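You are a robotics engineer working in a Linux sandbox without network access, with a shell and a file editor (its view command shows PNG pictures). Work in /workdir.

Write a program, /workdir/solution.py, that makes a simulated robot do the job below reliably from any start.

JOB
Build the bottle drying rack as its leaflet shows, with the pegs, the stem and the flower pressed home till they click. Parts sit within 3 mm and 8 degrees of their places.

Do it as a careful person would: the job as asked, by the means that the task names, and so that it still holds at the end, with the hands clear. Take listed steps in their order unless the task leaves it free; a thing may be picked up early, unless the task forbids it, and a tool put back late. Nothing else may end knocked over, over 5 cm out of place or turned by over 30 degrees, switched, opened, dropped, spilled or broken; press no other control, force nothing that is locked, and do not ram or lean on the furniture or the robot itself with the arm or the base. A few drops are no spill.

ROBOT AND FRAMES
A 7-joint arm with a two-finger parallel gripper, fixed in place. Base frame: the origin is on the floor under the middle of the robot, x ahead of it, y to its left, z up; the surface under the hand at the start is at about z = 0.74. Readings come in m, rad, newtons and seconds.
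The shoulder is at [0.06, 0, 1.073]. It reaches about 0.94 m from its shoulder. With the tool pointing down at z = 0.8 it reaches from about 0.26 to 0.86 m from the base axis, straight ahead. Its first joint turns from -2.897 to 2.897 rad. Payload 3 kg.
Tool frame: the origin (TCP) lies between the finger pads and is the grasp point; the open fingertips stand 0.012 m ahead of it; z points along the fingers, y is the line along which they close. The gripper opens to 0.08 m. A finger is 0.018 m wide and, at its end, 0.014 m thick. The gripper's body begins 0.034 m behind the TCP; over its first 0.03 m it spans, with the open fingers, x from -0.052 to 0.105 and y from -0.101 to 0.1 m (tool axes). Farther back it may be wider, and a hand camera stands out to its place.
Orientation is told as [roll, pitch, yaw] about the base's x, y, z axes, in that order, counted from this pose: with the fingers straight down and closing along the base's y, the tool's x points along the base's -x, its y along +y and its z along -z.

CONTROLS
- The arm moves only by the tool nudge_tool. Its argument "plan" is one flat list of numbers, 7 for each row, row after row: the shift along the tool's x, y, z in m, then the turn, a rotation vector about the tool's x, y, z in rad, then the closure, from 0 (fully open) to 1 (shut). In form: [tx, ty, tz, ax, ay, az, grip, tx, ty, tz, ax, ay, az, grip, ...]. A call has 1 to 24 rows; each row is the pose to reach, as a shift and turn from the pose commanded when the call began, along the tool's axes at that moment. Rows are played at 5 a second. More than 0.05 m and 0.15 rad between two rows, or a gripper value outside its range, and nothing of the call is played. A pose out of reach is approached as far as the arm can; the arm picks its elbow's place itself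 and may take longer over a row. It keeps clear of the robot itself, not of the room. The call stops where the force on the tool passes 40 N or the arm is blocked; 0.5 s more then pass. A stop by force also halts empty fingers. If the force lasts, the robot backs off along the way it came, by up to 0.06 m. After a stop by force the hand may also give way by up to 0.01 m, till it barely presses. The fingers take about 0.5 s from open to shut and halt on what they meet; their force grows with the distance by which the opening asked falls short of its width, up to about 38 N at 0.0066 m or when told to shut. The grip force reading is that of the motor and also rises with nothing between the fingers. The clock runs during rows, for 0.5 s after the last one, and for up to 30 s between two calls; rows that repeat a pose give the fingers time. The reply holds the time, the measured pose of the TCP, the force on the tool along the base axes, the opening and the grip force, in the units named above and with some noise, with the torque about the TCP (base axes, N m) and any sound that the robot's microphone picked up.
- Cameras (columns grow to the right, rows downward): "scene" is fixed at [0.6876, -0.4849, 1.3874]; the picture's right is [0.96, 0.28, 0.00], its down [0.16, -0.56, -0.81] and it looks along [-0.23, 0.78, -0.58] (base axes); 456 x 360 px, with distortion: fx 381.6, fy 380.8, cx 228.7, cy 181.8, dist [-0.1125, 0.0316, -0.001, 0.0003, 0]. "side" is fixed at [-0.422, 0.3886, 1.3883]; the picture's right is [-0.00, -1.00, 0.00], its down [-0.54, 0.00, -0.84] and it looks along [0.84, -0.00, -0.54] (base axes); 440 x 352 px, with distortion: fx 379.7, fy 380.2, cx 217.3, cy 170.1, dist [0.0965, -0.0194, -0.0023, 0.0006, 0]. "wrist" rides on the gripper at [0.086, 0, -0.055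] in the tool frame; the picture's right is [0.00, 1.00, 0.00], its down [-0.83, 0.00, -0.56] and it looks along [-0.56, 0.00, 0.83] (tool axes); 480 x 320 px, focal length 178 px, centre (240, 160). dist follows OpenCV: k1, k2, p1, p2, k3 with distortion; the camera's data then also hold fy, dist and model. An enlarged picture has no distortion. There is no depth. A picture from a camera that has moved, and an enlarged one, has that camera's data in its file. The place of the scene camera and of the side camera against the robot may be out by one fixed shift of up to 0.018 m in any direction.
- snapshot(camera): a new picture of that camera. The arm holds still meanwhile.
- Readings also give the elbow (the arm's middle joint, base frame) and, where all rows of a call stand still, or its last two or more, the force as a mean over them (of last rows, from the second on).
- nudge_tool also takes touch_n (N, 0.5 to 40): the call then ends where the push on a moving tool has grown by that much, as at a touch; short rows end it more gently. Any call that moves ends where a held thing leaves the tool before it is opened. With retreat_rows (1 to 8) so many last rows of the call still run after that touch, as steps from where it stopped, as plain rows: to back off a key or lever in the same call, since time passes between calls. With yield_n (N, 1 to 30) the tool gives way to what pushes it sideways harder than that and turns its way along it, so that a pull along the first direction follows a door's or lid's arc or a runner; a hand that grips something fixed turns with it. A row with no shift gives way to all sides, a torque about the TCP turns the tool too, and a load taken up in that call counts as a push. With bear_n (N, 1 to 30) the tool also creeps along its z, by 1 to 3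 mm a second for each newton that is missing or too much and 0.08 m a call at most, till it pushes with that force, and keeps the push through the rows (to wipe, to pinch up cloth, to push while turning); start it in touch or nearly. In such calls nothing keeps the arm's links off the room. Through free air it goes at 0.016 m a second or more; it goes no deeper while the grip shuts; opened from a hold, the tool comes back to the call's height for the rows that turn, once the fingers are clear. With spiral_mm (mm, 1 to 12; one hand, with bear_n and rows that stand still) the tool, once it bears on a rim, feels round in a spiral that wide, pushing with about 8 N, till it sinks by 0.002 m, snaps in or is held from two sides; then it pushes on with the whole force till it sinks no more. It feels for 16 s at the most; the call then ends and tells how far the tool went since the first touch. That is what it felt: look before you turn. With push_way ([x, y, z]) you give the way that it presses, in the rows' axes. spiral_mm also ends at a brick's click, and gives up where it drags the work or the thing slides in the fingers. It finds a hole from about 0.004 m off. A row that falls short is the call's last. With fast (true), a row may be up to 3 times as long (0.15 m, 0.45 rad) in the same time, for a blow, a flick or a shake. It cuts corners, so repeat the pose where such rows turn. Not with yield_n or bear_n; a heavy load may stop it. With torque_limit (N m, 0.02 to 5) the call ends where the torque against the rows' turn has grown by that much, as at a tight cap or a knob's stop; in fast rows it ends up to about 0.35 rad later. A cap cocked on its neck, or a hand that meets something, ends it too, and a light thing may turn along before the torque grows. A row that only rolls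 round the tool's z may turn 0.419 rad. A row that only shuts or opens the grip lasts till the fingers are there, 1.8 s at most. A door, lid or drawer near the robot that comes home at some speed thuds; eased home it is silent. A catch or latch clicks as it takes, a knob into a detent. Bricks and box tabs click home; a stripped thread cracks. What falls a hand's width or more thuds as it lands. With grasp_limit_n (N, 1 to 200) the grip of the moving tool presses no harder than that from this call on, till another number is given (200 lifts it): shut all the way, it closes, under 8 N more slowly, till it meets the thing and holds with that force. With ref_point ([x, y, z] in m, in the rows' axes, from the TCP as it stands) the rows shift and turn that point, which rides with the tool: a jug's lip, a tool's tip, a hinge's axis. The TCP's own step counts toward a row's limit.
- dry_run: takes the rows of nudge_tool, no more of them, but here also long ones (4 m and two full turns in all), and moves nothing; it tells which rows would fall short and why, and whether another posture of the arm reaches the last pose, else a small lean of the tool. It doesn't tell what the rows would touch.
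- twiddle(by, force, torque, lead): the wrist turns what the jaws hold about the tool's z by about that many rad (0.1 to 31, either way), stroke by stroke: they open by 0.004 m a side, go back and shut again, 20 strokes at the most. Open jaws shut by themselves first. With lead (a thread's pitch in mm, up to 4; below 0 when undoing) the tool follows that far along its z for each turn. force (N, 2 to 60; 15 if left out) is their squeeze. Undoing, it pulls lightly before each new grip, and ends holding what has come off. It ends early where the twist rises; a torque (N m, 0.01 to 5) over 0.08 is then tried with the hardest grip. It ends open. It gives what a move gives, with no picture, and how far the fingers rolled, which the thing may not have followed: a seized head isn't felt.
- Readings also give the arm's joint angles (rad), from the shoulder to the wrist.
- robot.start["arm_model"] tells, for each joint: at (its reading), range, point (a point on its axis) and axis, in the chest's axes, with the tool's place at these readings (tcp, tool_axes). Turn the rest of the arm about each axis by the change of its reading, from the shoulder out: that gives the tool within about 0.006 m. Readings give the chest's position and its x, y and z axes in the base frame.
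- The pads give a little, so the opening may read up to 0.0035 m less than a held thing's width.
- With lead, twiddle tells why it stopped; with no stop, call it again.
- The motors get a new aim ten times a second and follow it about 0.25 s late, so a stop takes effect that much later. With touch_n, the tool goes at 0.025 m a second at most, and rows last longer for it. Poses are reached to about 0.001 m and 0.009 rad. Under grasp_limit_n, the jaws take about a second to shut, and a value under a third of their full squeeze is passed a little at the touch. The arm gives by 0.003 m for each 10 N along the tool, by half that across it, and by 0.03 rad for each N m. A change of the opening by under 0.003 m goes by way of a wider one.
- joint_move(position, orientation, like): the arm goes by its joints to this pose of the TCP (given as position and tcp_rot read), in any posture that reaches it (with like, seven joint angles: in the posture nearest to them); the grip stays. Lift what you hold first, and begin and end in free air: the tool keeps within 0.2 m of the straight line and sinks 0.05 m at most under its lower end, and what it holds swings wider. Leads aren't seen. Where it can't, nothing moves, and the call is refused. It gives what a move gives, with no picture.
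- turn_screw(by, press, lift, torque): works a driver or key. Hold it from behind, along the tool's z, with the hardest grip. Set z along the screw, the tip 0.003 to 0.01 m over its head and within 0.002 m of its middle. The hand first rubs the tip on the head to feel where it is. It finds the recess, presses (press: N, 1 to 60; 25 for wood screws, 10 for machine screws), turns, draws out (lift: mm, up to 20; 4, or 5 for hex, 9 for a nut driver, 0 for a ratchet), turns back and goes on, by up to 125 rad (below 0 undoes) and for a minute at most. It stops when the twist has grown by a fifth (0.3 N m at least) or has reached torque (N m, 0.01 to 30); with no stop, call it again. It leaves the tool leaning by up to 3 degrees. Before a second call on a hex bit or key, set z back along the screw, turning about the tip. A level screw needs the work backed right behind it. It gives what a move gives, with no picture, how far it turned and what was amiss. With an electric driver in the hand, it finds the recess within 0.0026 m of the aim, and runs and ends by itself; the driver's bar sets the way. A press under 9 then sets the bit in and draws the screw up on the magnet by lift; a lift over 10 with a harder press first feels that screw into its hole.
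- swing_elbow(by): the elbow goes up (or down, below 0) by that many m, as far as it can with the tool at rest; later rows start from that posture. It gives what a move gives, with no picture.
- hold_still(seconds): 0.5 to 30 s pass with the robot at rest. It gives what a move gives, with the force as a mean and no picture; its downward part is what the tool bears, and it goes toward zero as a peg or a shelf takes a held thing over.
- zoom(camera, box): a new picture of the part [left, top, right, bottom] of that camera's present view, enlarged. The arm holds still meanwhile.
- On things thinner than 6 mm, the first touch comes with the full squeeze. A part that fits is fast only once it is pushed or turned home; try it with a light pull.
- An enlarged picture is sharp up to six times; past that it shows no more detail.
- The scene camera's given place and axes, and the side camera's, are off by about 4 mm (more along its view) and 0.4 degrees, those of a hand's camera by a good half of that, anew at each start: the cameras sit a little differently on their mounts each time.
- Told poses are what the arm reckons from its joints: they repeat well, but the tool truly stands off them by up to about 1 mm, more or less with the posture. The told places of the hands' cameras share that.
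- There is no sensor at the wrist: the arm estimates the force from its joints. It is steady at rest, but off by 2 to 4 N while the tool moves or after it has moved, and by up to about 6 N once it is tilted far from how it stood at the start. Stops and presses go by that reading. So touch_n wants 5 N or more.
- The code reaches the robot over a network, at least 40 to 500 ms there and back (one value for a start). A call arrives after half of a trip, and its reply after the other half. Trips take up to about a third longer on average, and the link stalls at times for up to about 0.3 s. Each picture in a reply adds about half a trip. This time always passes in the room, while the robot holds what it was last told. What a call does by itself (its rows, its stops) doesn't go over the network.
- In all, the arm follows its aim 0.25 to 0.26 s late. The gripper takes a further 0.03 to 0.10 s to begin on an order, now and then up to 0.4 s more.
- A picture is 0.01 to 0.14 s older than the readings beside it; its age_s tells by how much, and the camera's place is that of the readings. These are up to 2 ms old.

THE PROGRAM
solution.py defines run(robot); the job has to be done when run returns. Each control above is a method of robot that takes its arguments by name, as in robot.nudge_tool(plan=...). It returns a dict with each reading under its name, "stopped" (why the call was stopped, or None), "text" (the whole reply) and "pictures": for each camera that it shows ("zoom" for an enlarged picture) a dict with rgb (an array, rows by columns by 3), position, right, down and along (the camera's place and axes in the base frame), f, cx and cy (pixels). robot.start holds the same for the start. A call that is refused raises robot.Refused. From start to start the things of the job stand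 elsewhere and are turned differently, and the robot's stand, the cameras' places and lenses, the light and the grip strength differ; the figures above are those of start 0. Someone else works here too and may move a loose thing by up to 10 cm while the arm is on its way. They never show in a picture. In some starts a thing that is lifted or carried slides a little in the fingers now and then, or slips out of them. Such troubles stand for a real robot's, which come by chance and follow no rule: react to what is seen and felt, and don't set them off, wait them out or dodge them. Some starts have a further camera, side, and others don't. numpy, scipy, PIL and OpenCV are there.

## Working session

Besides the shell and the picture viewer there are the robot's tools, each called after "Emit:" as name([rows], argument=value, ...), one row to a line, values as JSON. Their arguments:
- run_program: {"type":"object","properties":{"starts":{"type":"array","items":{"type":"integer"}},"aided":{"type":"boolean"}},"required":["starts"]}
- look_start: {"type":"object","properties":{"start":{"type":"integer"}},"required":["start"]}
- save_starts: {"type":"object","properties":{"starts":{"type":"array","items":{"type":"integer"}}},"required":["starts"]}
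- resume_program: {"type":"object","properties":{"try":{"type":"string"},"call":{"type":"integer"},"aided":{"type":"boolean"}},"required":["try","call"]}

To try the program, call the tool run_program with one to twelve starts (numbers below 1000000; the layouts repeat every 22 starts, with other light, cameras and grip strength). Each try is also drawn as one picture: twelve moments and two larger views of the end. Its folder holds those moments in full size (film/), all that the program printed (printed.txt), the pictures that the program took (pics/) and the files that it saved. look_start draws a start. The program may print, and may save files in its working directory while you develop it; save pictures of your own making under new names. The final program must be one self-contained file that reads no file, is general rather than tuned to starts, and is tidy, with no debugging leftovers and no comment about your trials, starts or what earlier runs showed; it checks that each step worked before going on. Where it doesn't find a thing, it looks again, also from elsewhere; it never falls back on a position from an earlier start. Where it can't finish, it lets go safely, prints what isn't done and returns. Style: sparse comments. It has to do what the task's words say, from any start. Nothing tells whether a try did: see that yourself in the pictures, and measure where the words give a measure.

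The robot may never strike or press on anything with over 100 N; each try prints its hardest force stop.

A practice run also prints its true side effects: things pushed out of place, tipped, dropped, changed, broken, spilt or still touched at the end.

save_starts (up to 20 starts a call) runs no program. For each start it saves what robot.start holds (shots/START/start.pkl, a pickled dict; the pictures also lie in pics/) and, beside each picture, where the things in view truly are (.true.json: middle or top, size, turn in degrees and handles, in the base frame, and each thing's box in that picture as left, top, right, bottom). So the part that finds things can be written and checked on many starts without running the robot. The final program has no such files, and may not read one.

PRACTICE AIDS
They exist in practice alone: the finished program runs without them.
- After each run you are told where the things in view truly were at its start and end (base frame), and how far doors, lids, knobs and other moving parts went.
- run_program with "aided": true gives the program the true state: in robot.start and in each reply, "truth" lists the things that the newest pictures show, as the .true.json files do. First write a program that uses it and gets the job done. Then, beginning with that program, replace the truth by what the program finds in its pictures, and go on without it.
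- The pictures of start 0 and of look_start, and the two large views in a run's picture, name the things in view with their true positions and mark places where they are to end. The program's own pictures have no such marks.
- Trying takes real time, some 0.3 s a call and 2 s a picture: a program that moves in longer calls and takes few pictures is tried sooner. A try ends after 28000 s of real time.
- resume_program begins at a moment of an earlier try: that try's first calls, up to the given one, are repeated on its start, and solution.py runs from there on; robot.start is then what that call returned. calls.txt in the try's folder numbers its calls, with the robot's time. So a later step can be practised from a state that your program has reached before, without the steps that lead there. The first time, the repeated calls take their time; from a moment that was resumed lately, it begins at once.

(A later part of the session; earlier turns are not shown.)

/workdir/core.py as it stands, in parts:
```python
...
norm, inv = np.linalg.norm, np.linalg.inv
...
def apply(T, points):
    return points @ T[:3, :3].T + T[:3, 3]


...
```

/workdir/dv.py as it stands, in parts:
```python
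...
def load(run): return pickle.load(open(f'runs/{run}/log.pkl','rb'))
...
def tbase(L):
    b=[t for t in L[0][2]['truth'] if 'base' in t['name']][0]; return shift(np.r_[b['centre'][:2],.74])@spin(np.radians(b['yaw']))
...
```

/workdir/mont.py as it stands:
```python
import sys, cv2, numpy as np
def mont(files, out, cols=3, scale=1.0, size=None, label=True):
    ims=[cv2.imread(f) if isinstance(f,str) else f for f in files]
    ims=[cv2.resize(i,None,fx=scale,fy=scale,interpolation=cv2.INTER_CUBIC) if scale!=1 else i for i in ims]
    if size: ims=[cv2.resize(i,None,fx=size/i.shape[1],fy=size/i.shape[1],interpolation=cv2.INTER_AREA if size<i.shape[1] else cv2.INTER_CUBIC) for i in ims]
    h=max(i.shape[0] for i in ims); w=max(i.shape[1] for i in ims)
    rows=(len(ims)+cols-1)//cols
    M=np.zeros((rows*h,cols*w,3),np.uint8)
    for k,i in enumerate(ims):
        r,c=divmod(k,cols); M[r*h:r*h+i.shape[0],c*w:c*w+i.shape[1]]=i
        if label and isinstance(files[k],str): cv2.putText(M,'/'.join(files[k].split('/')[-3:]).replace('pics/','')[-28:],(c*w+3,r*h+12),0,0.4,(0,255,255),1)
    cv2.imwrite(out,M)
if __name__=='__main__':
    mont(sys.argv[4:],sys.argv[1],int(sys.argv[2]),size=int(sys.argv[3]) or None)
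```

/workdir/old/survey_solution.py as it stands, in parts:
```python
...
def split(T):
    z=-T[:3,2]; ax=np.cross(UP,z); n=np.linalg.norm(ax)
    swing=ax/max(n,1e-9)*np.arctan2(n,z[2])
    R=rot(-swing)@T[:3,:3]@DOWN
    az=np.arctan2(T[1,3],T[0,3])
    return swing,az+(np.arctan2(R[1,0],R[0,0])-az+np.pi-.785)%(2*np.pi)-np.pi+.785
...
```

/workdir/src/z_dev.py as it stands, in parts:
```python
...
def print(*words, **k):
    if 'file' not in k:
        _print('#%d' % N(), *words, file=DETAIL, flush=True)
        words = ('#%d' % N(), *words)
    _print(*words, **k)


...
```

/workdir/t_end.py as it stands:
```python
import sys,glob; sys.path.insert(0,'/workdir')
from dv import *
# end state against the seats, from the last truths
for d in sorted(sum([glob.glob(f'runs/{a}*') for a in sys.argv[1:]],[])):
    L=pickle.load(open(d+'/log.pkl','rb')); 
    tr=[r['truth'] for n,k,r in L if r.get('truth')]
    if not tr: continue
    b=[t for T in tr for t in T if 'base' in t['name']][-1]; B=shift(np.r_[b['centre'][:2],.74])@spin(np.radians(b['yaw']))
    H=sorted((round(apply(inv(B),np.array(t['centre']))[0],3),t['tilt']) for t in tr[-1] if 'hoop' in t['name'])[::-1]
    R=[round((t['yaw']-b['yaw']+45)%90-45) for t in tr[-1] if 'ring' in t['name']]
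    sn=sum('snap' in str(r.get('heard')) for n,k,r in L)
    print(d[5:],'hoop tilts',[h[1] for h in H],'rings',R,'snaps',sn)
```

```bash
cd /workdir && python3 t_end.py 029; grep -n "" runs/029_start92/detail.txt | sed -n '/#34[0-9] STATE/,$p' | grep -v "fit[0-9]" | cut -d: -f2- | cut -c1-230 | head -80
```

```text
029_start113 hoop tilts [1, 1, 0, 1, 2] rings [0, 0] snaps 8
029_start88 hoop tilts [1, 1, 3, 1, 1] rings [0, 0] snaps 8
029_start89 hoop tilts [2, 2, 0, 1, 0] rings [-1, -1] snaps 8
029_start90 hoop tilts [1, 0, 1, 1, 1] rings [-1, 0] snaps 8
029_start92 hoop tilts [0, 1, 1, 1, 8] rings [-27, -18] snaps 7
029_start93 hoop tilts [1, 0, 1, 0, 1] rings [-1, 0] snaps 8
029_start94 hoop tilts [0, 1, 1, 1, 1] rings [0, -1] snaps 8
029_start98 hoop tilts [0, 1, 0, 0, 0] rings [0, 1] snaps 8
#343 STATE pick flower
#343 flower at [ 0.3446 -0.0518  0.7398] lean 4 wrist -0.61 tilt 0.08 stretch 0.240 room [0.0424 0.0127] grasp [0.    0.    0.016] 0.03 later 0.17 0.4s
#351 STATE install flower
#352      t=650.2 nudge_tool stopped in row 16: the held thing left the tool; the commanded pose is now the measured on | heard thud [0.3846, -0.0518, 1.0055] [0.7, -1.0, -1.4] 0.0
#352 flower: stopped in row 16: the held thing left the tool; the commanded pose is now the measured one
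#352 STATE regroup flower
#381    examined flower [0.3992 0.0425 0.7525] 0.7 (array([0.399 , 0.0427, 0.7396]), 1)
#381 STATE pick flower
#381 flower at [0.399  0.0427 0.7396] lean 1 wrist -1.46 tilt 0.13 stretch 0.263 room [0.0163 0.0248] grasp [0.    0.    0.016] 0.03 later 0.07 0.6s
#388      t=737.7 nudge_tool stopped in row 8: touch; the commanded pose now lies on the row's line, as far along as th | heard None [0.3929, 0.0438, 0.7591] [0.1, -1.8, -0.8] 0.0577
#388 flower: the hand met something at the flower
#388 STATE regroup flower
#409 STATE pick flower
#409 flower at [0.399  0.042  0.7398] lean 3 wrist -2.09 tilt 0.05 stretch 0.279 room [0.039  0.0217] grasp [0.    0.    0.016] 0.00 later 0.15 0.4s
#416      t=795.1 nudge_tool stopped in row 9: touch; the commanded pose now lies on the row's line, as far along as th | heard None [0.398, 0.0425, 0.7631] [0.6, -0.4, 1.4] 0.0575
#416 flower: the hand met something at the flower
#416 STATE regroup flower
#438 STATE pick flower
#438 flower at [0.399  0.0417 0.7405] lean 3 wrist 0.42 tilt 0.05 stretch 0.277 room [0.0296 0.0116] grasp [0.    0.    0.016] 0.00 later 0.15 0.8s
#445      t=855.2 nudge_tool stopped in row 9: touch; the commanded pose now lies on the row's line, as far along as th | heard None [0.3993, 0.043, 0.7633] [0.5, -2.0, -0.3] 0.0575
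#445 flower: the hand met something at the flower
#445 STATE regroup flower
#467 STATE pick flower
#467 flower at [0.3992 0.042  0.7398] lean 3 wrist 1.05 tilt 0.53 stretch 0.278 room [0.0354 0.0145] grasp [0.    0.    0.016] 0.19 later 0.08 0.8s
#474      t=915.3 nudge_tool stopped in row 9: touch; the commanded pose now lies on the row's line, as far along as th | heard None [0.3979, 0.048, 0.7651] [1.1, -0.7, -1.1] 0.0575
#474 flower: the hand met something at the flower
#474 STATE regroup flower
#496 STATE pick flower
#496 flower at [0.3993 0.0416 0.7397] lean 3 wrist 0.41 tilt 0.42 stretch 0.311 room [0.028  0.0181] grasp [0.    0.    0.016] 0.11 later 0.20 0.4s
#503      t=974.8 nudge_tool stopped in row 8: touch; the commanded pose now lies on the row's line, as far along as th | heard None [0.401, 0.0472, 0.7657] [2.0, -1.3, 0.2] 0.0577
#503 flower: the hand met something at the flower
#503 STATE regroup flower
#525 STATE pick flower
#525 flower at [0.399  0.0419 0.74  ] lean 3 wrist -2.09 tilt 0.35 stretch 0.274 room [0.0372 0.0138] grasp [0.    0.    0.016] 0.08 later 0.18 0.4s
#532      t=1033.2 nudge_tool stopped in row 9: touch; the commanded pose now lies on the row's line, as far along as th | heard None [0.3974, 0.0441, 0.7649] [0.1, -1.3, 0.3] 0.0575
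#532 flower: the hand met something at the flower
#532 STATE regroup flower
#554 STATE pick flower
#554 flower at [0.3991 0.0417 0.7403] lean 3 wrist 1.68 tilt 0.34 stretch 0.251 room [0.0157 0.0058] grasp [0.    0.    0.016] 0.08 later 0.20 0.5s
#562      t=1097.9 nudge_tool stopped in row 9: touch; the commanded pose now lies on the row's line, as far along as th | heard None [0.3975, 0.044, 0.7585] [-0.3, -2.6, 0.3] 0.0575
#565 STATE install flower
#567 flower: the flower is not in the hand as it should be
#567 STATE regroup flower
#575 STATE install flower
#578 flower: the flower is not in the hand as it should be
#578 STATE regroup flower
#582      t=1147.8 nudge_tool stopped in row 12: touch; the commanded pose now lies on the row's line, as far along as t | heard None [0.397, 0.0448, 0.7781] [-0.5, -1.3, 2.9] 0.0405
#592    inspected flower 0.03 [ 0.2  0.  -0.2 -0.3  0.8 -0.5]
#619    examined flower [0.4091 0.0586 0.784 ] 0.62 (array([0.4087, 0.0541, 0.7711]), 71)
#619 STATE pick flower
#619 flower at [0.4087 0.0541 0.7711] lean 71 wrist 0.06 tilt 0.58 stretch 0.320 room [0.055  0.0289] grasp [0.    0.    0.017] 0.26 later 0.08 0.9s
#625      t=1247.2 nudge_tool stopped in row 9: touch; the commanded pose now lies on the row's line, as far along as th | heard None [0.4117, 0.0713, 0.7858] [0.5, -0.5, 2.9] 0.0506
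#626 flower: the grasp missed the flower
#626 ENOUGH the flower could not be fitted
#626 calls 627 real 1910 s sim 1248.3 {'nudge_tool': 1502, 'snapshot': 133, 'zoom': 73}
```

View /workdir/runs/029_start92/film.png

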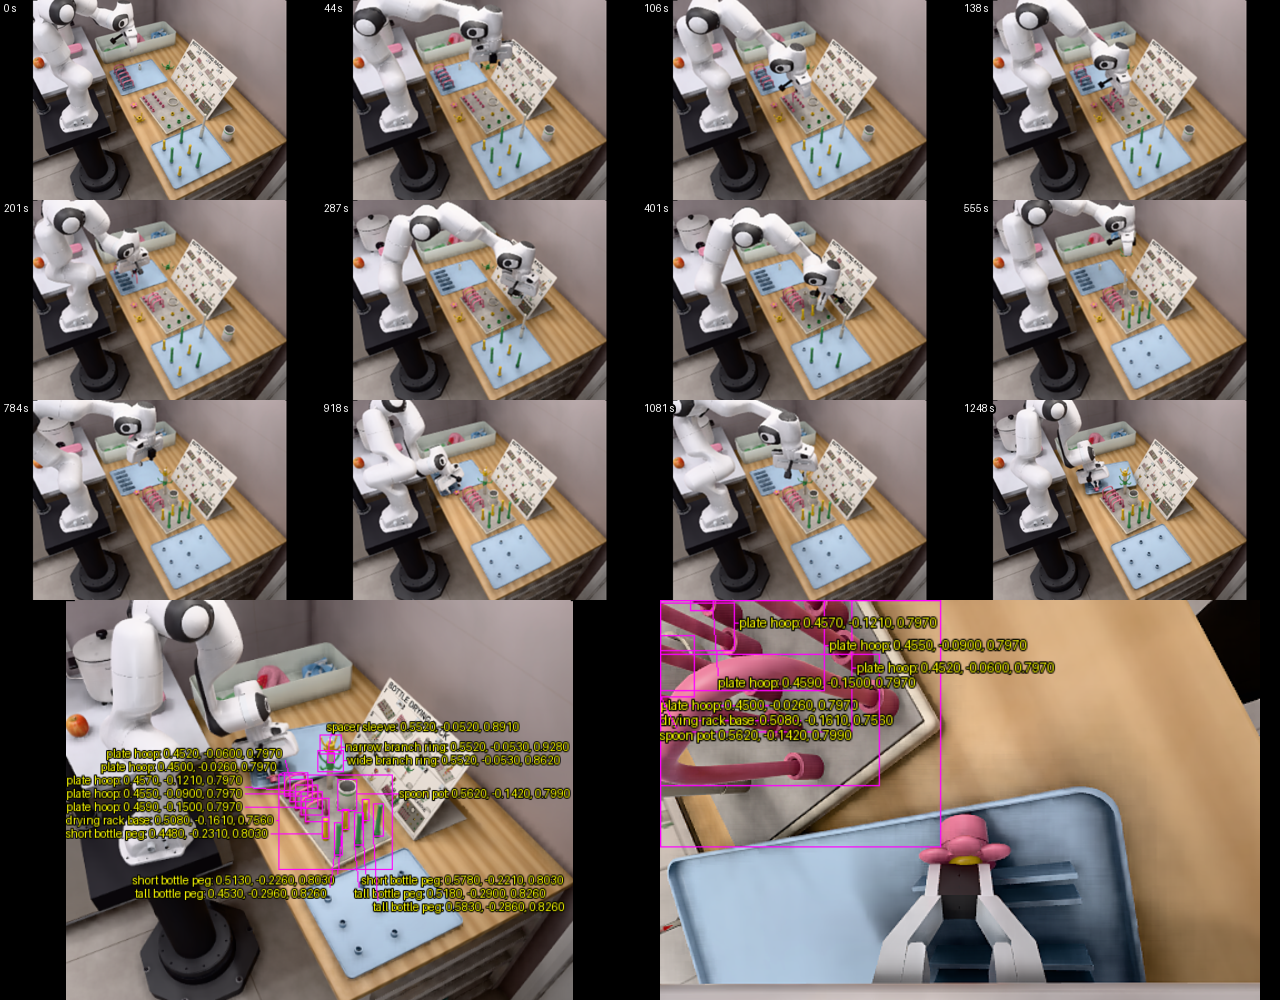

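```bash
cd /workdir && cat > t_when.py <<'EOF'
from dv import *
import sys
L=load(sys.argv[1]); last=None
for i,(n,k,r) in enumerate(L):
    tr=r.get('truth')
    if not tr or i<int(sys.argv[2]): continue
    b=[t for t in tr if 'base' in t['name']]
    s=([t['yaw'] for t in tr if 'ring' in t['name']],[t['tilt'] for t in tr if 'hoop' in t['name']])
    if s!=last and len(s[0])==2 and len(s[1])==5: print(i,n,r.get('t'),r.get('position'),r.get('tcp_rot'),s,r.get('joint angles')); last=s
EOF
python3 t_when.py 029_start92 335; ls runs/029_start92/pics | tail -5; grep -E "^#(38[0-9]|56[0-9]|57[0-9]) +fit" runs/029_start92/detail.txt | tail -32 | cut -c1-130
```

```text
335 snapshot None None None ([93.0, 4.0], [1, 1, 0, 1, 1]) None
352 nudge_tool 650.2 [0.3846, -0.0518, 1.0055] [0.057, 0.077, 0.653] ([93.0, 4.0], [8, 1, 0, 1, 1]) [0.272, -0.6, -0.429, 2.761, -0.283, 1.052, -0.574]
566 nudge_tool 1107.3 [0.5496, -0.0509, 1.0106] [0.002, 0.301, -3.075] ([67.0, -14.0], [8, 1, 0, 1, 1]) [1.122, -0.569, -1.253, 2.503, -0.819, 0.674, -2.751]
673_zoom.png
675_wrist.json
675_wrist.png
677_zoom.json
677_zoom.png
#381      fit187 flower q 0.53 reach 0.003 d(tool) [ 0.1  0.1 -0.1] mm rot [-0.1 -0.1  0. ] deg z 0.7738
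#381      fit188 flower q 0.53 reach 0.003 d(tool) [-0.   0.1 -0.1] mm rot [-0.1  0.2  0. ] deg z 0.7738
#381      fit189 flower q 0.53 reach 0.007 d(tool) [-0.   0.  -0.2] mm rot [-0.1  0.2  0.1] deg z 0.7738
#381      fit190 flower q 0.53 reach 0.003 d(tool) [ 0. -0.  0.] mm rot [-0. -0.  0.] deg z 0.7738
#381      fit191 flower q 0.53 reach 0.014 d(tool) [-0.1 -0.  -0. ] mm rot [-0.1  0.4  0.1] deg z 0.7737
#381      fit192 flower q 0.53 reach 0.003 d(tool) [ 0.1  0.1 -0.2] mm rot [-0.  -0.1  0. ] deg z 0.7738
#381      fit193 flower q 0.53 reach 0.024 d(tool) [-0.1 -0.   0. ] mm rot [0.  0.2 0. ] deg z 0.7736
#381      fit194 flower q 0.53 reach 0.003 d(tool) [ 0.1  0.1 -0.2] mm rot [-0. -0.  0.] deg z 0.7738
#384      fit195 flower q 0.72 reach 0.003 d(tool) [-0.2 -0.3  1. ] mm rot [0.5 0.1 0.1] deg z 0.7386
#386      fit196 flower q 0.70 reach 0.003 d(tool) [-0.1  0.4 -0.7] mm rot [-0.3 -1.  -0.1] deg z 0.7393
#386      fit197 flower q 0.70 reach 0.003 d(tool) [ 0.3 -0.  -0.2] mm rot [-0.   0.1 -0. ] deg z 0.7395
#560      fit214 flower q 0.75 reach 0.003 d(tool) [-0.6 -0.1 -0.7] mm rot [ 1.5 -2.2  0.4] deg z 0.7395
#560      fit215 flower q 0.75 reach 0.003 d(tool) [-0.3 -0.1  0.1] mm rot [ 0.3 -0.4  0.2] deg z 0.7393
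#567      fit216 base q 0.56 reach 0.004 d(tool) [ 0.1  0.  -0.1] mm rot [-0. -0. -0.] deg z 0.7403
#567      fit217 flower q 0.16 reach 0.003 d(tool) [-0.3  0.1 -0.5] mm rot [ 0.2 -0.1  0.1] deg z 0.9908
#567      fit218 flower q 0.35 reach 0.007 d(tool) [3.  0.1 3. ] mm rot [-3.1  3.4 -0.9] deg z 0.9884
#567      fit219 flower q 0.35 reach 0.003 d(tool) [ 0. -0.  0.] mm rot [-0.2  0.2 -0.1] deg z 0.9884
#567      fit220 flower q 0.36 reach 0.014 d(tool) [4.  1.8 2.4] mm rot [-7.8  4.4 -2.4] deg z 0.9893
#567      fit221 flower q 0.36 reach 0.003 d(tool) [ 0. -0. -0.] mm rot [-0.1  0.1 -0. ] deg z 0.9893
#567      fit222 flower q 0.36 reach 0.024 d(tool) [3.9 1.9 2.5] mm rot [-8.   4.3 -2.4] deg z 0.9892
#567      fit223 flower q 0.36 reach 0.003 d(tool) [ 0. -0. -0.] mm rot [-0.1  0.1 -0. ] deg z 0.9892
#575      fit224 base q 0.54 reach 0.008 d(tool) [1.6 2.2 0.1] mm rot [ 0.3  0.  -1.4] deg z 0.7402
#575      fit225 base q 0.08 reach 0.008 d(tool) [0.1 2.1 0. ] mm rot [ 0.1 -0.  -0.5] deg z 0.7400
#575      fit226 base q 0.05 reach 0.008 d(tool) [ 3.6 -1.   0.7] mm rot [ 0.1 -0.  -0.5] deg z 0.7400
#578      fit227 base q 0.54 reach 0.004 d(tool) [-0.1 -0.2 -0. ] mm rot [-0.  -0.   0.1] deg z 0.7403
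#578      fit228 flower q 0.16 reach 0.003 d(tool) [ 0.1 -0.2 -0. ] mm rot [ 0.1 -0.4  0. ] deg z 0.9900
#578      fit229 flower q 0.36 reach 0.007 d(tool) [ 3.4 -0.5  2.8] mm rot [-2.9  2.7 -0.9] deg z 0.9883
#578      fit230 flower q 0.37 reach 0.003 d(tool) [ 0.1 -0.2  0.1] mm rot [-0.   0.4 -0. ] deg z 0.9883
#578      fit231 flower q 0.39 reach 0.014 d(tool) [4.2 2.6 2.4] mm rot [-11.5   4.1  -3.5] deg z 0.9890
#578      fit232 flower q 0.39 reach 0.003 d(tool) [ 0.  -0.1  0. ] mm rot [-0.1  0.2 -0. ] deg z 0.9890
#578      fit233 flower q 0.37 reach 0.024 d(tool) [3.9 1.4 2.6] mm rot [-8.3  3.9 -2.5] deg z 0.9887
#578      fit234 flower q 0.38 reach 0.003 d(tool) [ 0.1 -0.1 -0. ] mm rot [0.  0.2 0. ] deg z 0.9887
```

```bash
cd /workdir && cd runs/029_start92/fits && python3 ../../../mont.py ../../../v/a.png 3 520 195.jpg 196.jpg 199.jpg 214.jpg 215.jpg 222.jpg; cd ../../..; grep -E "^#(5[5-6][0-9]) " runs/029_start92/detail.txt | cut -c1-150 | head -20
```

```text
#554 STATE pick flower
#554 flower at [0.3991 0.0417 0.7403] lean 3 wrist 1.68 tilt 0.34 stretch 0.251 room [0.0157 0.0058] grasp [0.    0.    0.016] 0.08 later 0.20 0.5s
#558      fit213 flower q 0.72 reach 0.003 d(tool) [-1.1 -0.2  0.9] mm rot [ 0.2  0.4 -0.3] deg z 0.7391
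#560      fit214 flower q 0.75 reach 0.003 d(tool) [-0.6 -0.1 -0.7] mm rot [ 1.5 -2.2  0.4] deg z 0.7395
#560      fit215 flower q 0.75 reach 0.003 d(tool) [-0.3 -0.1  0.1] mm rot [ 0.3 -0.4  0.2] deg z 0.7393
#562      t=1097.9 nudge_tool stopped in row 9: touch; the commanded pose now lies on the row's line, as far along as th | heard None [0.3975, 0.044, 
#565 STATE install flower
#567      fit216 base q 0.56 reach 0.004 d(tool) [ 0.1  0.  -0.1] mm rot [-0. -0. -0.] deg z 0.7403
#567      fit217 flower q 0.16 reach 0.003 d(tool) [-0.3  0.1 -0.5] mm rot [ 0.2 -0.1  0.1] deg z 0.9908
#567      fit218 flower q 0.35 reach 0.007 d(tool) [3.  0.1 3. ] mm rot [-3.1  3.4 -0.9] deg z 0.9884
#567      fit219 flower q 0.35 reach 0.003 d(tool) [ 0. -0.  0.] mm rot [-0.2  0.2 -0.1] deg z 0.9884
#567      fit220 flower q 0.36 reach 0.014 d(tool) [4.  1.8 2.4] mm rot [-7.8  4.4 -2.4] deg z 0.9893
#567      fit221 flower q 0.36 reach 0.003 d(tool) [ 0. -0. -0.] mm rot [-0.1  0.1 -0. ] deg z 0.9893
#567      fit222 flower q 0.36 reach 0.024 d(tool) [3.9 1.9 2.5] mm rot [-8.   4.3 -2.4] deg z 0.9892
#567      fit223 flower q 0.36 reach 0.003 d(tool) [ 0. -0. -0.] mm rot [-0.1  0.1 -0. ] deg z 0.9892
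#567 flower: the flower is not in the hand as it should be
#567 STATE regroup flower
```

View /workdir/v/a.png

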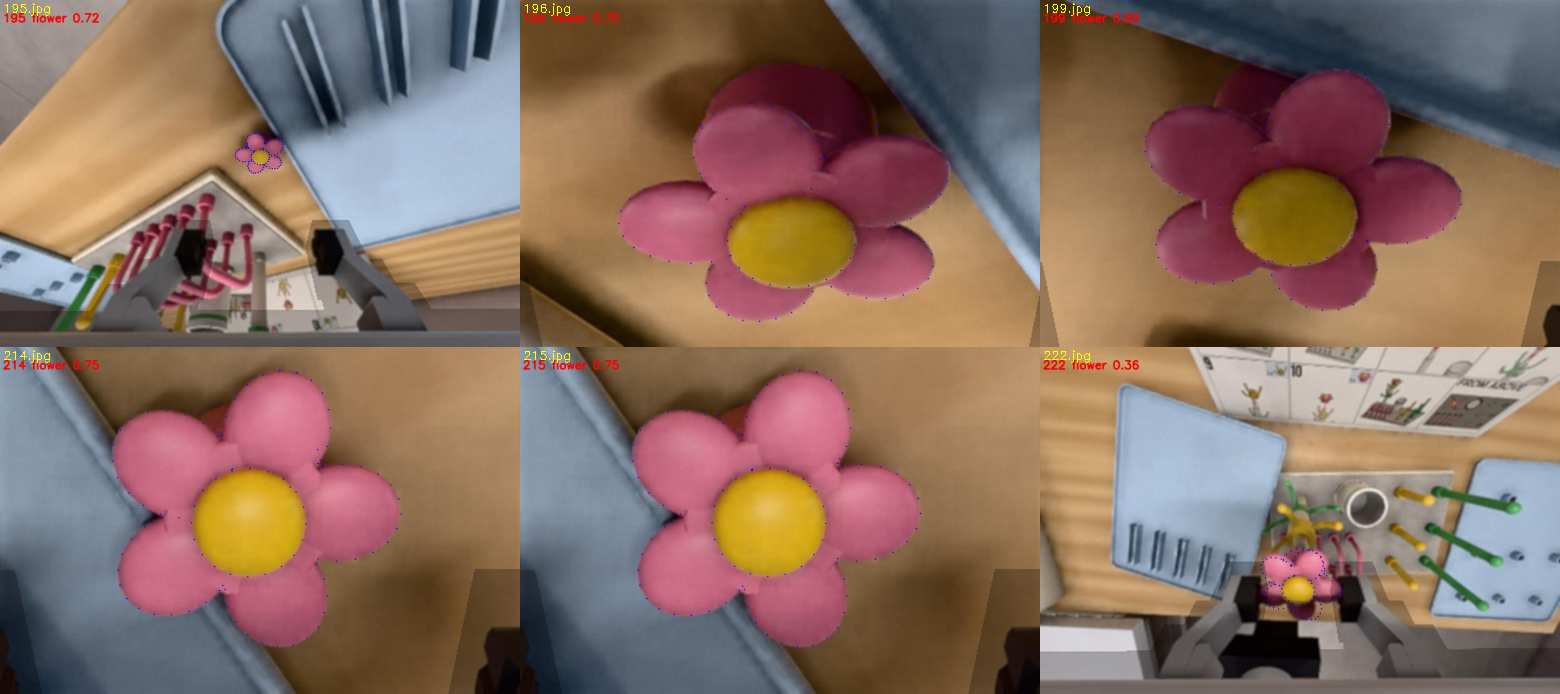

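```bash
cd /workdir && cat > t_q.py <<'EOF'
import sys,glob,re,collections,numpy as np
Q=collections.defaultdict(list)
for d in sorted(sum([glob.glob(f'runs/{a}*') for a in sys.argv[1:]],[])):
    st=None; last={}
    calls=open(d+'/calls.txt').read().splitlines()
    kind={int(l.split()[0]):l.split()[2] for l in calls if l[0].isdigit()}
    for l in open(d+'/detail.txt'):
        m=re.match(r'#(\d+) STATE (\w+)',l)
        if m: st=m[2]
        m=re.match(r'#(\d+) +fit\d+ (.+) q ([\d.]+) ',l)
        if m and st: 
            key=(int(m[1]),st,m[2]); last[key]=max(last.get(key,0),float(m[3]))
    for (n,st,name),q in last.items(): Q[st,name,kind.get(n)].append((q,d[5:],n))
for k in sorted(Q,key=str):
    v=sorted(Q[k]); print(k,len(v),'med %.2f'%v[len(v)//2][0],v[:3])
EOF
head -3 runs/029_start92/calls.txt; python3 t_q.py 028 029
```

```text
1 1.4 s nudge_tool
2 3.3 s nudge_tool
3 3.4 s snapshot
('install', 'base', 's') 441 med 0.79 [(0, '029_start113', 302), (0.54, '029_start92', 578), (0.56, '029_start92', 567)]
('install', 'flower', 's') 28 med 0.69 [(0.36, '029_start92', 567), (0.39, '029_start92', 578), (0.49, '028_start79', 362)]
('install', 'hoop', 's') 321 med 0.73 [(0.58, '028_start76', 51), (0.6, '028_start76', 95), (0.6, '028_start87', 93)]
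('install', 'narrow ring', 's') 42 med 0.79 [(0.64, '028_start86', 337), (0.71, '029_start92', 335), (0.72, '028_start86', 339)]
('install', 'pot', 's') 42 med 0.77 [(0.7, '028_start77', 155), (0.7, '028_start79', 157), (0.7, '028_start84', 153)]
('install', 'short peg', 's') 84 med 0.75 [(0.64, '028_start86', 209), (0.66, '028_start86', 207), (0.67, '028_start87', 213)]
('install', 'sleeve', 's') 43 med 0.69 [(0.52, '029_start89', 321), (0.52, '029_start90', 363), (0.54, '029_start90', 365)]
('install', 'stem', 's') 139 med 0.65 [(0.34, '028_start86', 358), (0.37, '028_start86', 337), (0.38, '028_start77', 366)]
('install', 'tall peg', 's') 84 med 0.78 [(0.61, '028_start84', 227), (0.69, '028_start86', 246), (0.69, '028_start86', 264)]
('install', 'wide ring', 's') 42 med 0.82 [(0.75, '029_start113', 304), (0.75, '029_start92', 299), (0.76, '028_start86', 297)]
('pick', 'flower', 's') 44 med 0.73 [(0.62, '029_start92', 621), (0.67, '029_start92', 528), (0.67, '029_start92', 530)]
('pick', 'hoop', 's') 160 med 0.78 [(0.68, '029_start89', 126), (0.7, '028_start87', 43), (0.7, '029_start89', 104)]
('pick', 'narrow ring', 's') 28 med 0.79 [(0.75, '028_start86', 330), (0.75, '028_start87', 331), (0.75, '029_start94', 337)]
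('pick', 'pot', 's') 34 med 0.73 [(0.17, '028_start76', 153), (0.61, '028_start78', 150), (0.61, '028_start86', 143)]
('pick', 'short peg', 's') 84 med 0.80 [(0.72, '028_start86', 179), (0.72, '028_start87', 204), (0.73, '028_start86', 200)]
('pick', 'sleeve', 's') 28 med 0.74 [(0.55, '028_start86', 310), (0.57, '028_start77', 314), (0.59, '029_start88', 322)]
('pick', 'stem', 's') 28 med 0.71 [(0.6, '028_start86', 272), (0.63, '029_start92', 272), (0.64, '028_start86', 274)]
('pick', 'tall peg', 's') 84 med 0.82 [(0.75, '028_start86', 256), (0.76, '028_start86', 254), (0.76, '028_start87', 260)]
('pick', 'wide ring', 's') 28 med 0.82 [(0.76, '028_start87', 295), (0.76, '029_start92', 292), (0.77, '028_start86', 291)]
('regroup', 'base', 's') 8 med 0.75 [(0.54, '029_start92', 575), (0.73, '029_start90', 447), (0.73, '029_start94', 404)]
('regroup', 'flower', 's') 3 med 0.63 [(0.04, '029_start92', 592), (0.63, '029_start92', 619), (0.7, '029_start92', 381)]
('regroup', 'hoop', 's') 28 med 0.78 [(0.69, '029_start94', 388), (0.71, '029_start90', 431), (0.71, '029_start94', 404)]
('regroup', 'pot', 's') 9 med 0.80 [(0.71, '028_start76', 181), (0.76, '029_start90', 181), (0.77, '029_start94', 404)]
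('review', 'base', 's') 13 med 0.74 [(0.69, '028_start86', 370), (0.71, '029_start94', 378), (0.72, '029_start88', 386)]
('review', 'hoop', 's') 13 med 0.76 [(0.68, '028_start86', 370), (0.71, '028_start87', 369), (0.72, '029_start94', 378)]
('review', 'pot', 's') 13 med 0.82 [(0.77, '028_start86', 370), (0.77, '029_start94', 378), (0.81, '028_start87', 369)]
```

```bash
cd /workdir && python3 - <<'EOF'
import cv2
a=cv2.imread('runs/029_start92/fits/222.jpg'); print(a.shape)
b=cv2.resize(a[330:530,380:600],None,fx=3.5,fy=3.5,interpolation=cv2.INTER_CUBIC)
import pickle,numpy as np
L=pickle.load(open('runs/029_start92/log.pkl','rb'))
c=L[567][2]['pictures']['wrist']['rgb'][...,::-1]
c=cv2.resize(c[165:265,190:300],None,fx=7,fy=7,interpolation=cv2.INTER_CUBIC)
cv2.imwrite('v/a.png',np.hstack([b,c]))
for i in range(561,567): r=L[i][2]; print(i,L[i][0],r.get('position'),r.get('grip_width'),r.get('ft_force'))
EOF
```

```text
(640, 960, 3)
561 nudge_tool [0.3888, 0.0491, 0.7873] 0.0577 [0.8, -2.4, -0.4]
562 nudge_tool [0.3975, 0.044, 0.7585] 0.0575 [-0.3, -2.6, 0.3]
563 nudge_tool [0.3974, 0.0441, 0.7596] 0.0577 [0.0, -1.7, -0.2]
564 nudge_tool [0.3971, 0.0441, 0.7595] 0.0407 [-1.0, -2.5, -0.3]
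565 nudge_tool [0.3963, 0.044, 0.7894] 0.0407 [-0.1, -3.7, -1.2]
566 nudge_tool [0.5496, -0.0509, 1.0106] 0.0405 [0.0, -0.9, -0.5]
```

View /workdir/v/a.png

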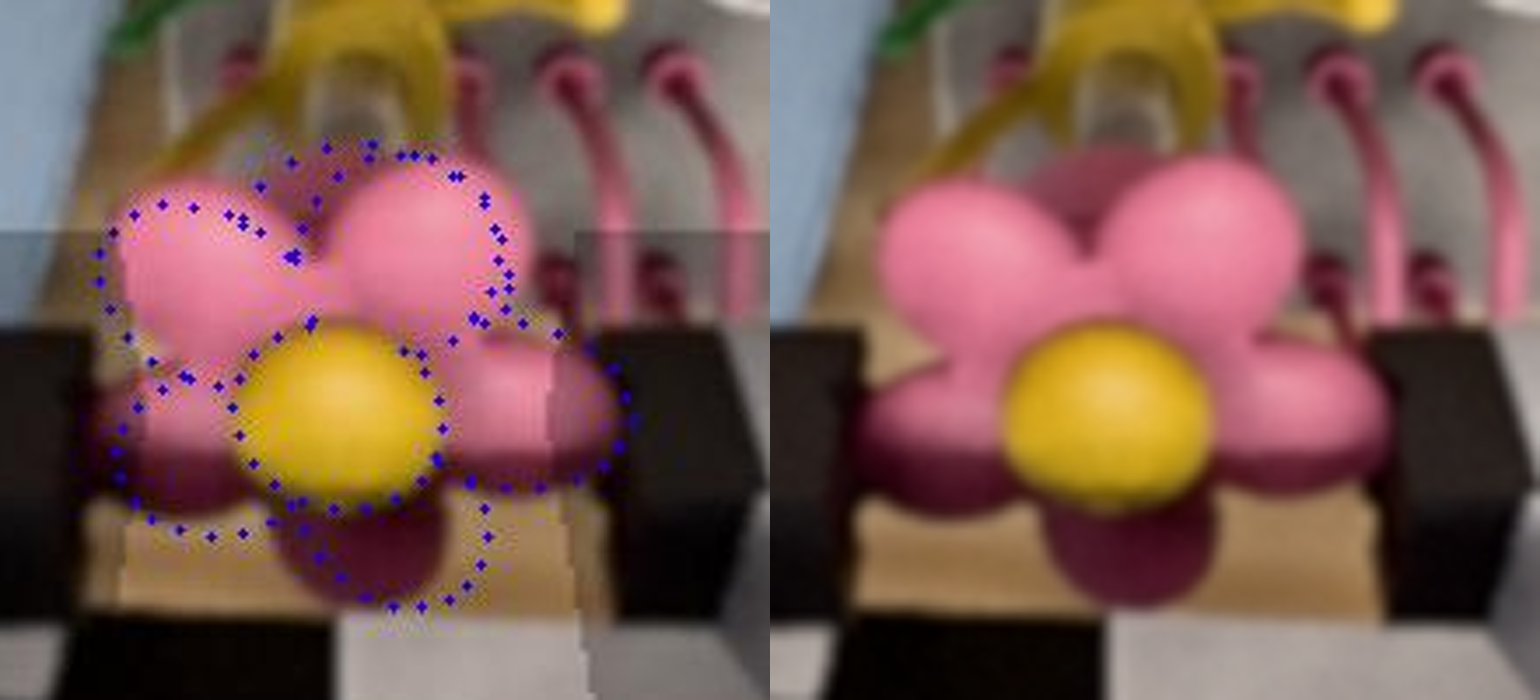

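```bash
cd /workdir && grep -v "fit[0-9]" runs/029_start90/detail.txt | sed -n '/STATE pick pot/,/STATE pick short/p' | cut -c1-220 | head -20; for s in 88 90 94; do echo == $s; grep -v "fit[0-9]" runs/029_start$s/detail.txt | sed -n '/STATE review/,$p' | cut -c1-150| head -32; done
```

```text
#146 STATE pick pot
#146 pot at [ 0.0028 -0.8484  0.7452] lean 1 wrist -1.04 tilt 0.66 stretch 0.673 room [0.0635 0.0017] grasp [0.    0.    0.075] 0.45 later 0.01 2.7s
#153      t=281.4 nudge_tool stopped in row 8: the arm was blocked (forearm on something outside); the commanded pose i | heard None [0.0053, -0.8489, 0.8433] [-1.4, 0.6, -1.1] 0.078
#153 pot: the hand met something at the pot
#153 STATE regroup pot
#174    kept? pot 0.06 [ 0.3 -0.2  0.2  0.3  0.5  0. ]
#181    examined pot [ 0.0668 -0.7882  0.7847] 0.76 (array([ 0.0671, -0.7881,  0.7431]), 0)
#181 STATE pick pot
#181 pot at [ 0.0671 -0.7881  0.7431] lean 0 wrist 1.94 tilt 0.00 stretch 0.703 room [0.0651 0.0201] grasp [0.    0.    0.066] 0.00 later 0.01 2.3s
#190 STATE install pot
#198      t=392.4 nudge_tool stopped in row 8: touch; the commanded pose now lies on the row's line, as far along as th | heard None [0.2194, -0.4543, 0.824] [-1.6, -1.5, 1.2] 0.0534
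#198    entered -0.0009 of 0.0092 False [-1.6, -1.5, 1.2]
#201    inspected pot 0.76 [ 0.6  0.6 -1.1  0.3  0.  -0. ]
#201 STATE pick short peg
== 88
#379 STATE review 
#386    inspected hoop 0.76 [ 0.  -0.  -0.7 -0.2  1.1  0.9]
#386    inspected hoop 0.76 [-1.3  0.  -0.6 -0.1  8.3  0.1]
#386    inspected hoop 0.71 [ 0.4 -0.3 -0.2 -0.4  0.   1.2]
#386    inspected hoop 0.73 [ 0.4 -0.3 -0.2 -0.   0.3  1. ]
#386    inspected hoop 0.75 [-0.1 -0.1  0.  -0.1 -0.3  1.1]
#386    inspected pot 0.81 [-0.1  0.5 -0.8  0.3  0.3  0. ]
#386 STATE regroup hoop
#395    inspected hoop 0.78 [-1.6  0.1 -0.2  0.1  8.2  0.2]
#401    inspected hoop 0.78 [-0.7  0.1 -1.1 -1.1  0.7  1. ]
#403    inspected hoop 0.82 [-0.9  0.1 -0.7 -0.6  0.9  1.1]
#411    inspected hoop 0.82 [-0.8  0.1 -0.  -0.1  7.6  0.2]
#411    inspected hoop 0.74 [-0.1  0.  -0.3 -0.2  0.9  1.1]
#411    inspected hoop 0.74 [ 0.6 -0.1 -0.3 -0.  -2.9  0.7]
#411    inspected hoop 0.74 [ 0.4 -0.2 -0.3  0.2  0.3  1. ]
#411    inspected hoop 0.76 [-0.  -0.1 -0.4  0.2 -0.4  1.1]
#411    inspected pot 0.81 [-0.5  0.3 -0.3  0.3  0.3  0. ]
#411 STATE regroup hoop
#420    inspected hoop 0.81 [-0.8 -0.  -0.1 -0.1  7.7  0.1]
#426    inspected hoop 0.77 [-0.3  0.1 -1.4 -0.9  0.6  1. ]
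#428    inspected hoop 0.83 [-0.8  0.1 -0.3 -0.8  0.8  1.4]
#436    inspected hoop 0.78 [ 0.1  0.1 -0.5 -0.2  0.7  0.9]
#436    inspected hoop 0.74 [ 0.1 -0.2 -0.3 -0.4  0.8  0.9]
#436    inspected hoop 0.73 [ 0.5 -0.1 -0.3 -0.1 -2.7  0.8]
#436    inspected hoop 0.72 [ 0.2 -0.2 -0.2  0.   0.6  1.2]
#436    inspected hoop 0.75 [-0.2 -0.1 -0.2 -0.  -0.1  1. ]
#436    inspected pot 0.81 [ 0.1  0.6 -0.8  0.3  0.3 -0. ]
#436 built
#436 calls 437 real 1414 s sim 895.7 {'nudge_tool': 1185, 'snapshot': 60, 'zoom': 85}
== 90
#415 STATE review 
#422    inspected hoop 0.79 [ 0.1  0.2 -0.3 -0.2 -0.8  1. ]
#422    inspected hoop 0.75 [ 0.1 -0.1 -0.1 -0.2 -0.3  1.3]
#422    inspected hoop 0.71 [ 1.   0.2 -0.3  0.1 -7.6  0.2]
#422    inspected hoop 0.69 [-0.2  0.  -0.4  0.4 -0.4  0.9]
#422    inspected hoop 0.74 [-0.1 -0.  -0.4 -0.2 -0.1  1. ]
#422    inspected pot 0.81 [ 0.7  0.4 -0.6  0.1  0.4 -0. ]
#422 STATE regroup hoop
#431    inspected hoop 0.71 [ 1.5 -0.1 -0.4 -0.1 -7.9  0. ]
#437    inspected hoop 0.79 [ 0.4 -0.1 -1.  -0.  -0.4  1.1]
#439    inspected hoop 0.78 [-0.  -0.1 -0.7 -0.3 -0.4  1.2]
#447    inspected hoop 0.8 [ 0.3  0.4 -0.3  0.1 -1.   0.9]
#447    inspected hoop 0.76 [ 0.1 -0.   0.  -0.2 -0.2  1.2]
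#447    inspected hoop 0.74 [-0.3  0.4 -0.   0.4 -0.1  1.1]
#447    inspected hoop 0.72 [ 1.4 -0.1 -0.1 -0.2 -7.9  0.2]
#447    inspected hoop 0.74 [ 0.1  0.  -0.2 -0.2 -0.2  0.9]
#447    inspected pot 0.8 [ 0.8  0.4 -0.4  0.1  0.4  0. ]
#447 STATE regroup hoop
#456    inspected hoop 0.72 [ 1.8 -0.2 -0.3  0.2 -8.  -0. ]
#462    inspected hoop 0.77 [ 0.  -0.1 -0.9 -0.4 -0.3  1.1]
#464    inspected hoop 0.78 [ 0.2 -0.1 -0.4 -0.8 -0.4  1. ]
#472    inspected hoop 0.78 [ 0.3  0.1 -0.3 -0.2 -1.   0.9]
#472    inspected hoop 0.75 [ 0.1  0.   0.1 -0.1 -0.3  1.1]
#472    inspected hoop 0.73 [-0.3  0.2  0.   0.2 -0.1  1. ]
#472    inspected hoop 0.71 [-0.2  0.5  0.1  0.2 -0.1  0.8]
#472    inspected hoop 0.73 [ 0.1 -0.1  0.1 -0.3 -0.3  0.8]
#472    inspected pot 0.8 [ 0.7  0.5 -0.3  0.1  0.4 -0. ]
#472 built
#472 calls 473 real 1481 s sim 900.7 {'nudge_tool': 1214, 'snapshot': 67, 'joint_move': 9, 'zoom': 79}
== 94
#371 STATE review 
#378    inspected hoop 0.69 [ 0.5  0.8  0.1  0.8 -0.6  0.9]
#378    inspected hoop 0.69 [-0.5  0.8  0.2  1.1  7.4  0. ]
#378    inspected hoop 0.68 [ 0.4 -0.1  0.2 -0.2 -0.8  1.4]
#378    inspected hoop 0.69 [ 0.4  0.1  0.3  0.  -0.6  1.3]
#378    inspected hoop 0.72 [-0.2 -0.1  0.1 -0.5 -0.2  1.3]
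#378    inspected pot 0.77 [-0.1 -0.5 -0.7  0.   0.  -0. ]
#378 STATE regroup hoop
#388    inspected hoop 0.69 [-1.2  0.4  0.   1.   7.8  0.3]
#395    inspected hoop 0.77 [ 0.2 -0.2 -1.2  0.4 -1.   1.1]
#397    inspected hoop 0.73 [ 0.2 -0.2 -0.8  0.7 -1.   1. ]
#404    inspected hoop 0.69 [ 0.8  0.3  0.3  0.4 -0.8  1. ]
#404    inspected hoop 0.67 [ 0.4  0.4  0.6  0.2 -1.6  1.3]
#404    inspected hoop 0.67 [ 0.1  0.1  0.7  0.1 -0.6  1.4]
#404    inspected hoop 0.67 [ 0.4 -0.1  0.7 -0.1 -0.7  1.4]
#404    inspected hoop 0.71 [ 0.2 -0.1  0.  -0.1 -0.5  1. ]
#404    inspected pot 0.77 [-0.1 -0.3 -0.1  0.2  0.1  0. ]
#404 built
#404 calls 405 real 1173 s sim 706.5 {'nudge_tool': 944, 'snapshot': 51, 'zoom': 65, 'joint_move': 3}
```

```bash
cd /workdir && cat > t_when.py <<'EOF'
from dv import *
import sys,re
for run in sys.argv[1:]:
  L=load(run); last={}
  st={int(m[1]):m[2] for m in (re.match(r'#(\d+) STATE (.*)',l) for l in open(f'runs/{run}/detail.txt')) if m}
  B=tbase(L); print('==',run)
  for i,(n,k,r) in enumerate(L):
    for t in r.get('truth') or []:
        if 'hoop' in t['name']:
            p=apply(inv(B),np.array(t['centre']))
            if abs(p[1]+.0485)<.004 and abs(p[2]-.057)<.002:
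                j=round((-.0165-p[0])/.03)
                if j in last and t['tilt']>5>last[j][0] and i-last[j][2]>12:
                    print(' hoop',j,last[j][:2],'->',t['tilt'],'call',i,n,r.get('t'),st[max(s for s in st if s<i)],r.get('heard'),apply(inv(B),np.array(r.get('position',[0,0,0]))),'placed',last[j][2])
                last[j]=(t['tilt'],i,last[j][2] if j in last else i)
EOF
python3 t_when.py 029_start88 029_start90 029_start94 028_start77 028_start78 028_start79 028_start84 028_start86 028_start87; grep -E "^#(14[6-9]|15[0-4]) " runs/029_start90/detail.txt | cut -c1-200; python3 - <<'EOF'
from dv import *
L=load('029_start90')
for i in range(146,156):
    n,k,r=L[i]; print(i,n,r.get('t'),r.get('position'),r.get('tcp_rot'),r.get('elbow'),r.get('joint angles'),[t['centre'] for t in r.get('truth',[]) if 'pot' in t['name']])
EOF
```

```text
== 029_start88
 hoop 1 (1, 104) -> 8 call 105 nudge_tool 216.5 install hoop None [-0.0744 -0.0466  0.0905] placed 76
 hoop 0 (1, 398) -> 8 call 399 nudge_tool 819.9 regroup hoop None [-0.0442 -0.0476  0.0922] placed 54
== 029_start90
 hoop 2 (2, 123) -> 8 call 124 nudge_tool 227.8 install hoop None [-0.1051 -0.0448  0.1409] placed 98
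 hoop 3 (1, 435) -> 8 call 436 nudge_tool 832.1 regroup hoop None [-0.0762 -0.0468  0.0923] placed 120
== 029_start94
 hoop 1 (1, 103) -> 6 call 104 nudge_tool 198.9 install hoop None [-0.0755 -0.0472  0.091 ] placed 82
== 028_start77
== 028_start78
 hoop 3 (3, 291) -> 8 call 292 nudge_tool 541.4 install stem None [-0.1051  0.0507  0.1986] placed 117
== 028_start79
== 028_start84
== 028_start86
== 028_start87
#146      fit055 hoop q 0.79 reach 0.003 d(tool) [0.1 0.3 0.6] mm rot [-0.6  0.5 -1.2] deg z 0.7589
#146    inspected hoop 0.79 [ 0.3  0.1 -0.6  0.5 -0.6  1.2]
#146 STATE pick pot
#146 pot at [ 0.0028 -0.8484  0.7452] lean 1 wrist -1.04 tilt 0.66 stretch 0.673 room [0.0635 0.0017] grasp [0.    0.    0.075] 0.45 later 0.01 2.7s
#149      fit056 pot q 0.73 reach 0.003 d(tool) [0.3 0.2 2. ] mm rot [-0.3 -1.   0.2] deg z 0.7435
#151      fit057 pot q 0.71 reach 0.003 d(tool) [-1.1 -0.   0.3] mm rot [ 0.1 -0.5 -0.1] deg z 0.7440
#151      fit058 pot q 0.70 reach 0.003 d(tool) [ 0.6  0.1 -0.5] mm rot [-0.1  0.   0.1] deg z 0.7440
#153      t=281.4 nudge_tool stopped in row 8: the arm was blocked (forearm on something outside); the commanded pose i | heard None [0.0053, -0.8489, 0.8433] [-1.4, 0.6, -1.1] 0.078
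#153 pot: the hand met something at the pot
#153 STATE regroup pot
146 zoom None None None None None [[0.002, -0.851, 0.784]]
147 nudge_tool 273.5 [0.0093, -0.8299, 0.9301] [-0.007, -0.658, -1.89] [0.0071, -0.287, 1.219] [-1.819, 0.857, 0.23, 1.365, -0.834, 0.386, 0.867] [[0.002, -0.851, 0.784]]
148 nudge_tool 274.5 [0.0094, -0.8302, 0.9069] [-0.007, -0.66, -1.89] [0.0089, -0.2931, 1.207] [-1.798, 0.895, 0.199, 1.351, -0.848, 0.353, 0.894] [[0.002, -0.851, 0.784]]
149 snapshot None None None None None [[0.002, -0.851, 0.784]]
150 nudge_tool 278.0 [0.0098, -0.8288, 0.8457] [0.003, -0.674, -1.897] [0.0119, -0.307, 1.173] [-1.758, 1.005, 0.126, 1.304, -0.923, 0.264, 1.002] [[0.002, -0.851, 0.784]]
151 zoom None None None None None [[0.002, -0.851, 0.784]]
152 nudge_tool 279.3 [0.0094, -0.8285, 0.8448] [0.002, -0.686, -1.897] [0.014, -0.3078, 1.1729] [-1.747, 1.007, 0.105, 1.306, -0.937, 0.244, 1.028] [[0.002, -0.851, 0.784]]
153 nudge_tool 281.4 [0.0053, -0.8489, 0.8433] [0.009, -0.705, -1.902] [0.0132, -0.314, 1.1478] [-1.751, 1.084, 0.126, 1.182, -0.897, 0.272, 0.967] [[0.002, -0.851, 0.784]]
154 nudge_tool 282.3 [0.0053, -0.8482, 0.8429] [0.007, -0.703, -1.902] [0.0129, -0.3138, 1.1491] [-1.751, 1.082, 0.124, 1.185, -0.895, 0.272, 0.969] [[0.002, -0.851, 0.784]]
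155 nudge_tool 284.1 [0.009, -0.8356, 0.8585] [0.007, -0.702, -1.9] [0.016, -0.3071, 1.1739] [-1.742, 1.0, 0.103, 1.286, -0.913, 0.251, 1.007] [[0.066, -0.79, 0.784]]
```

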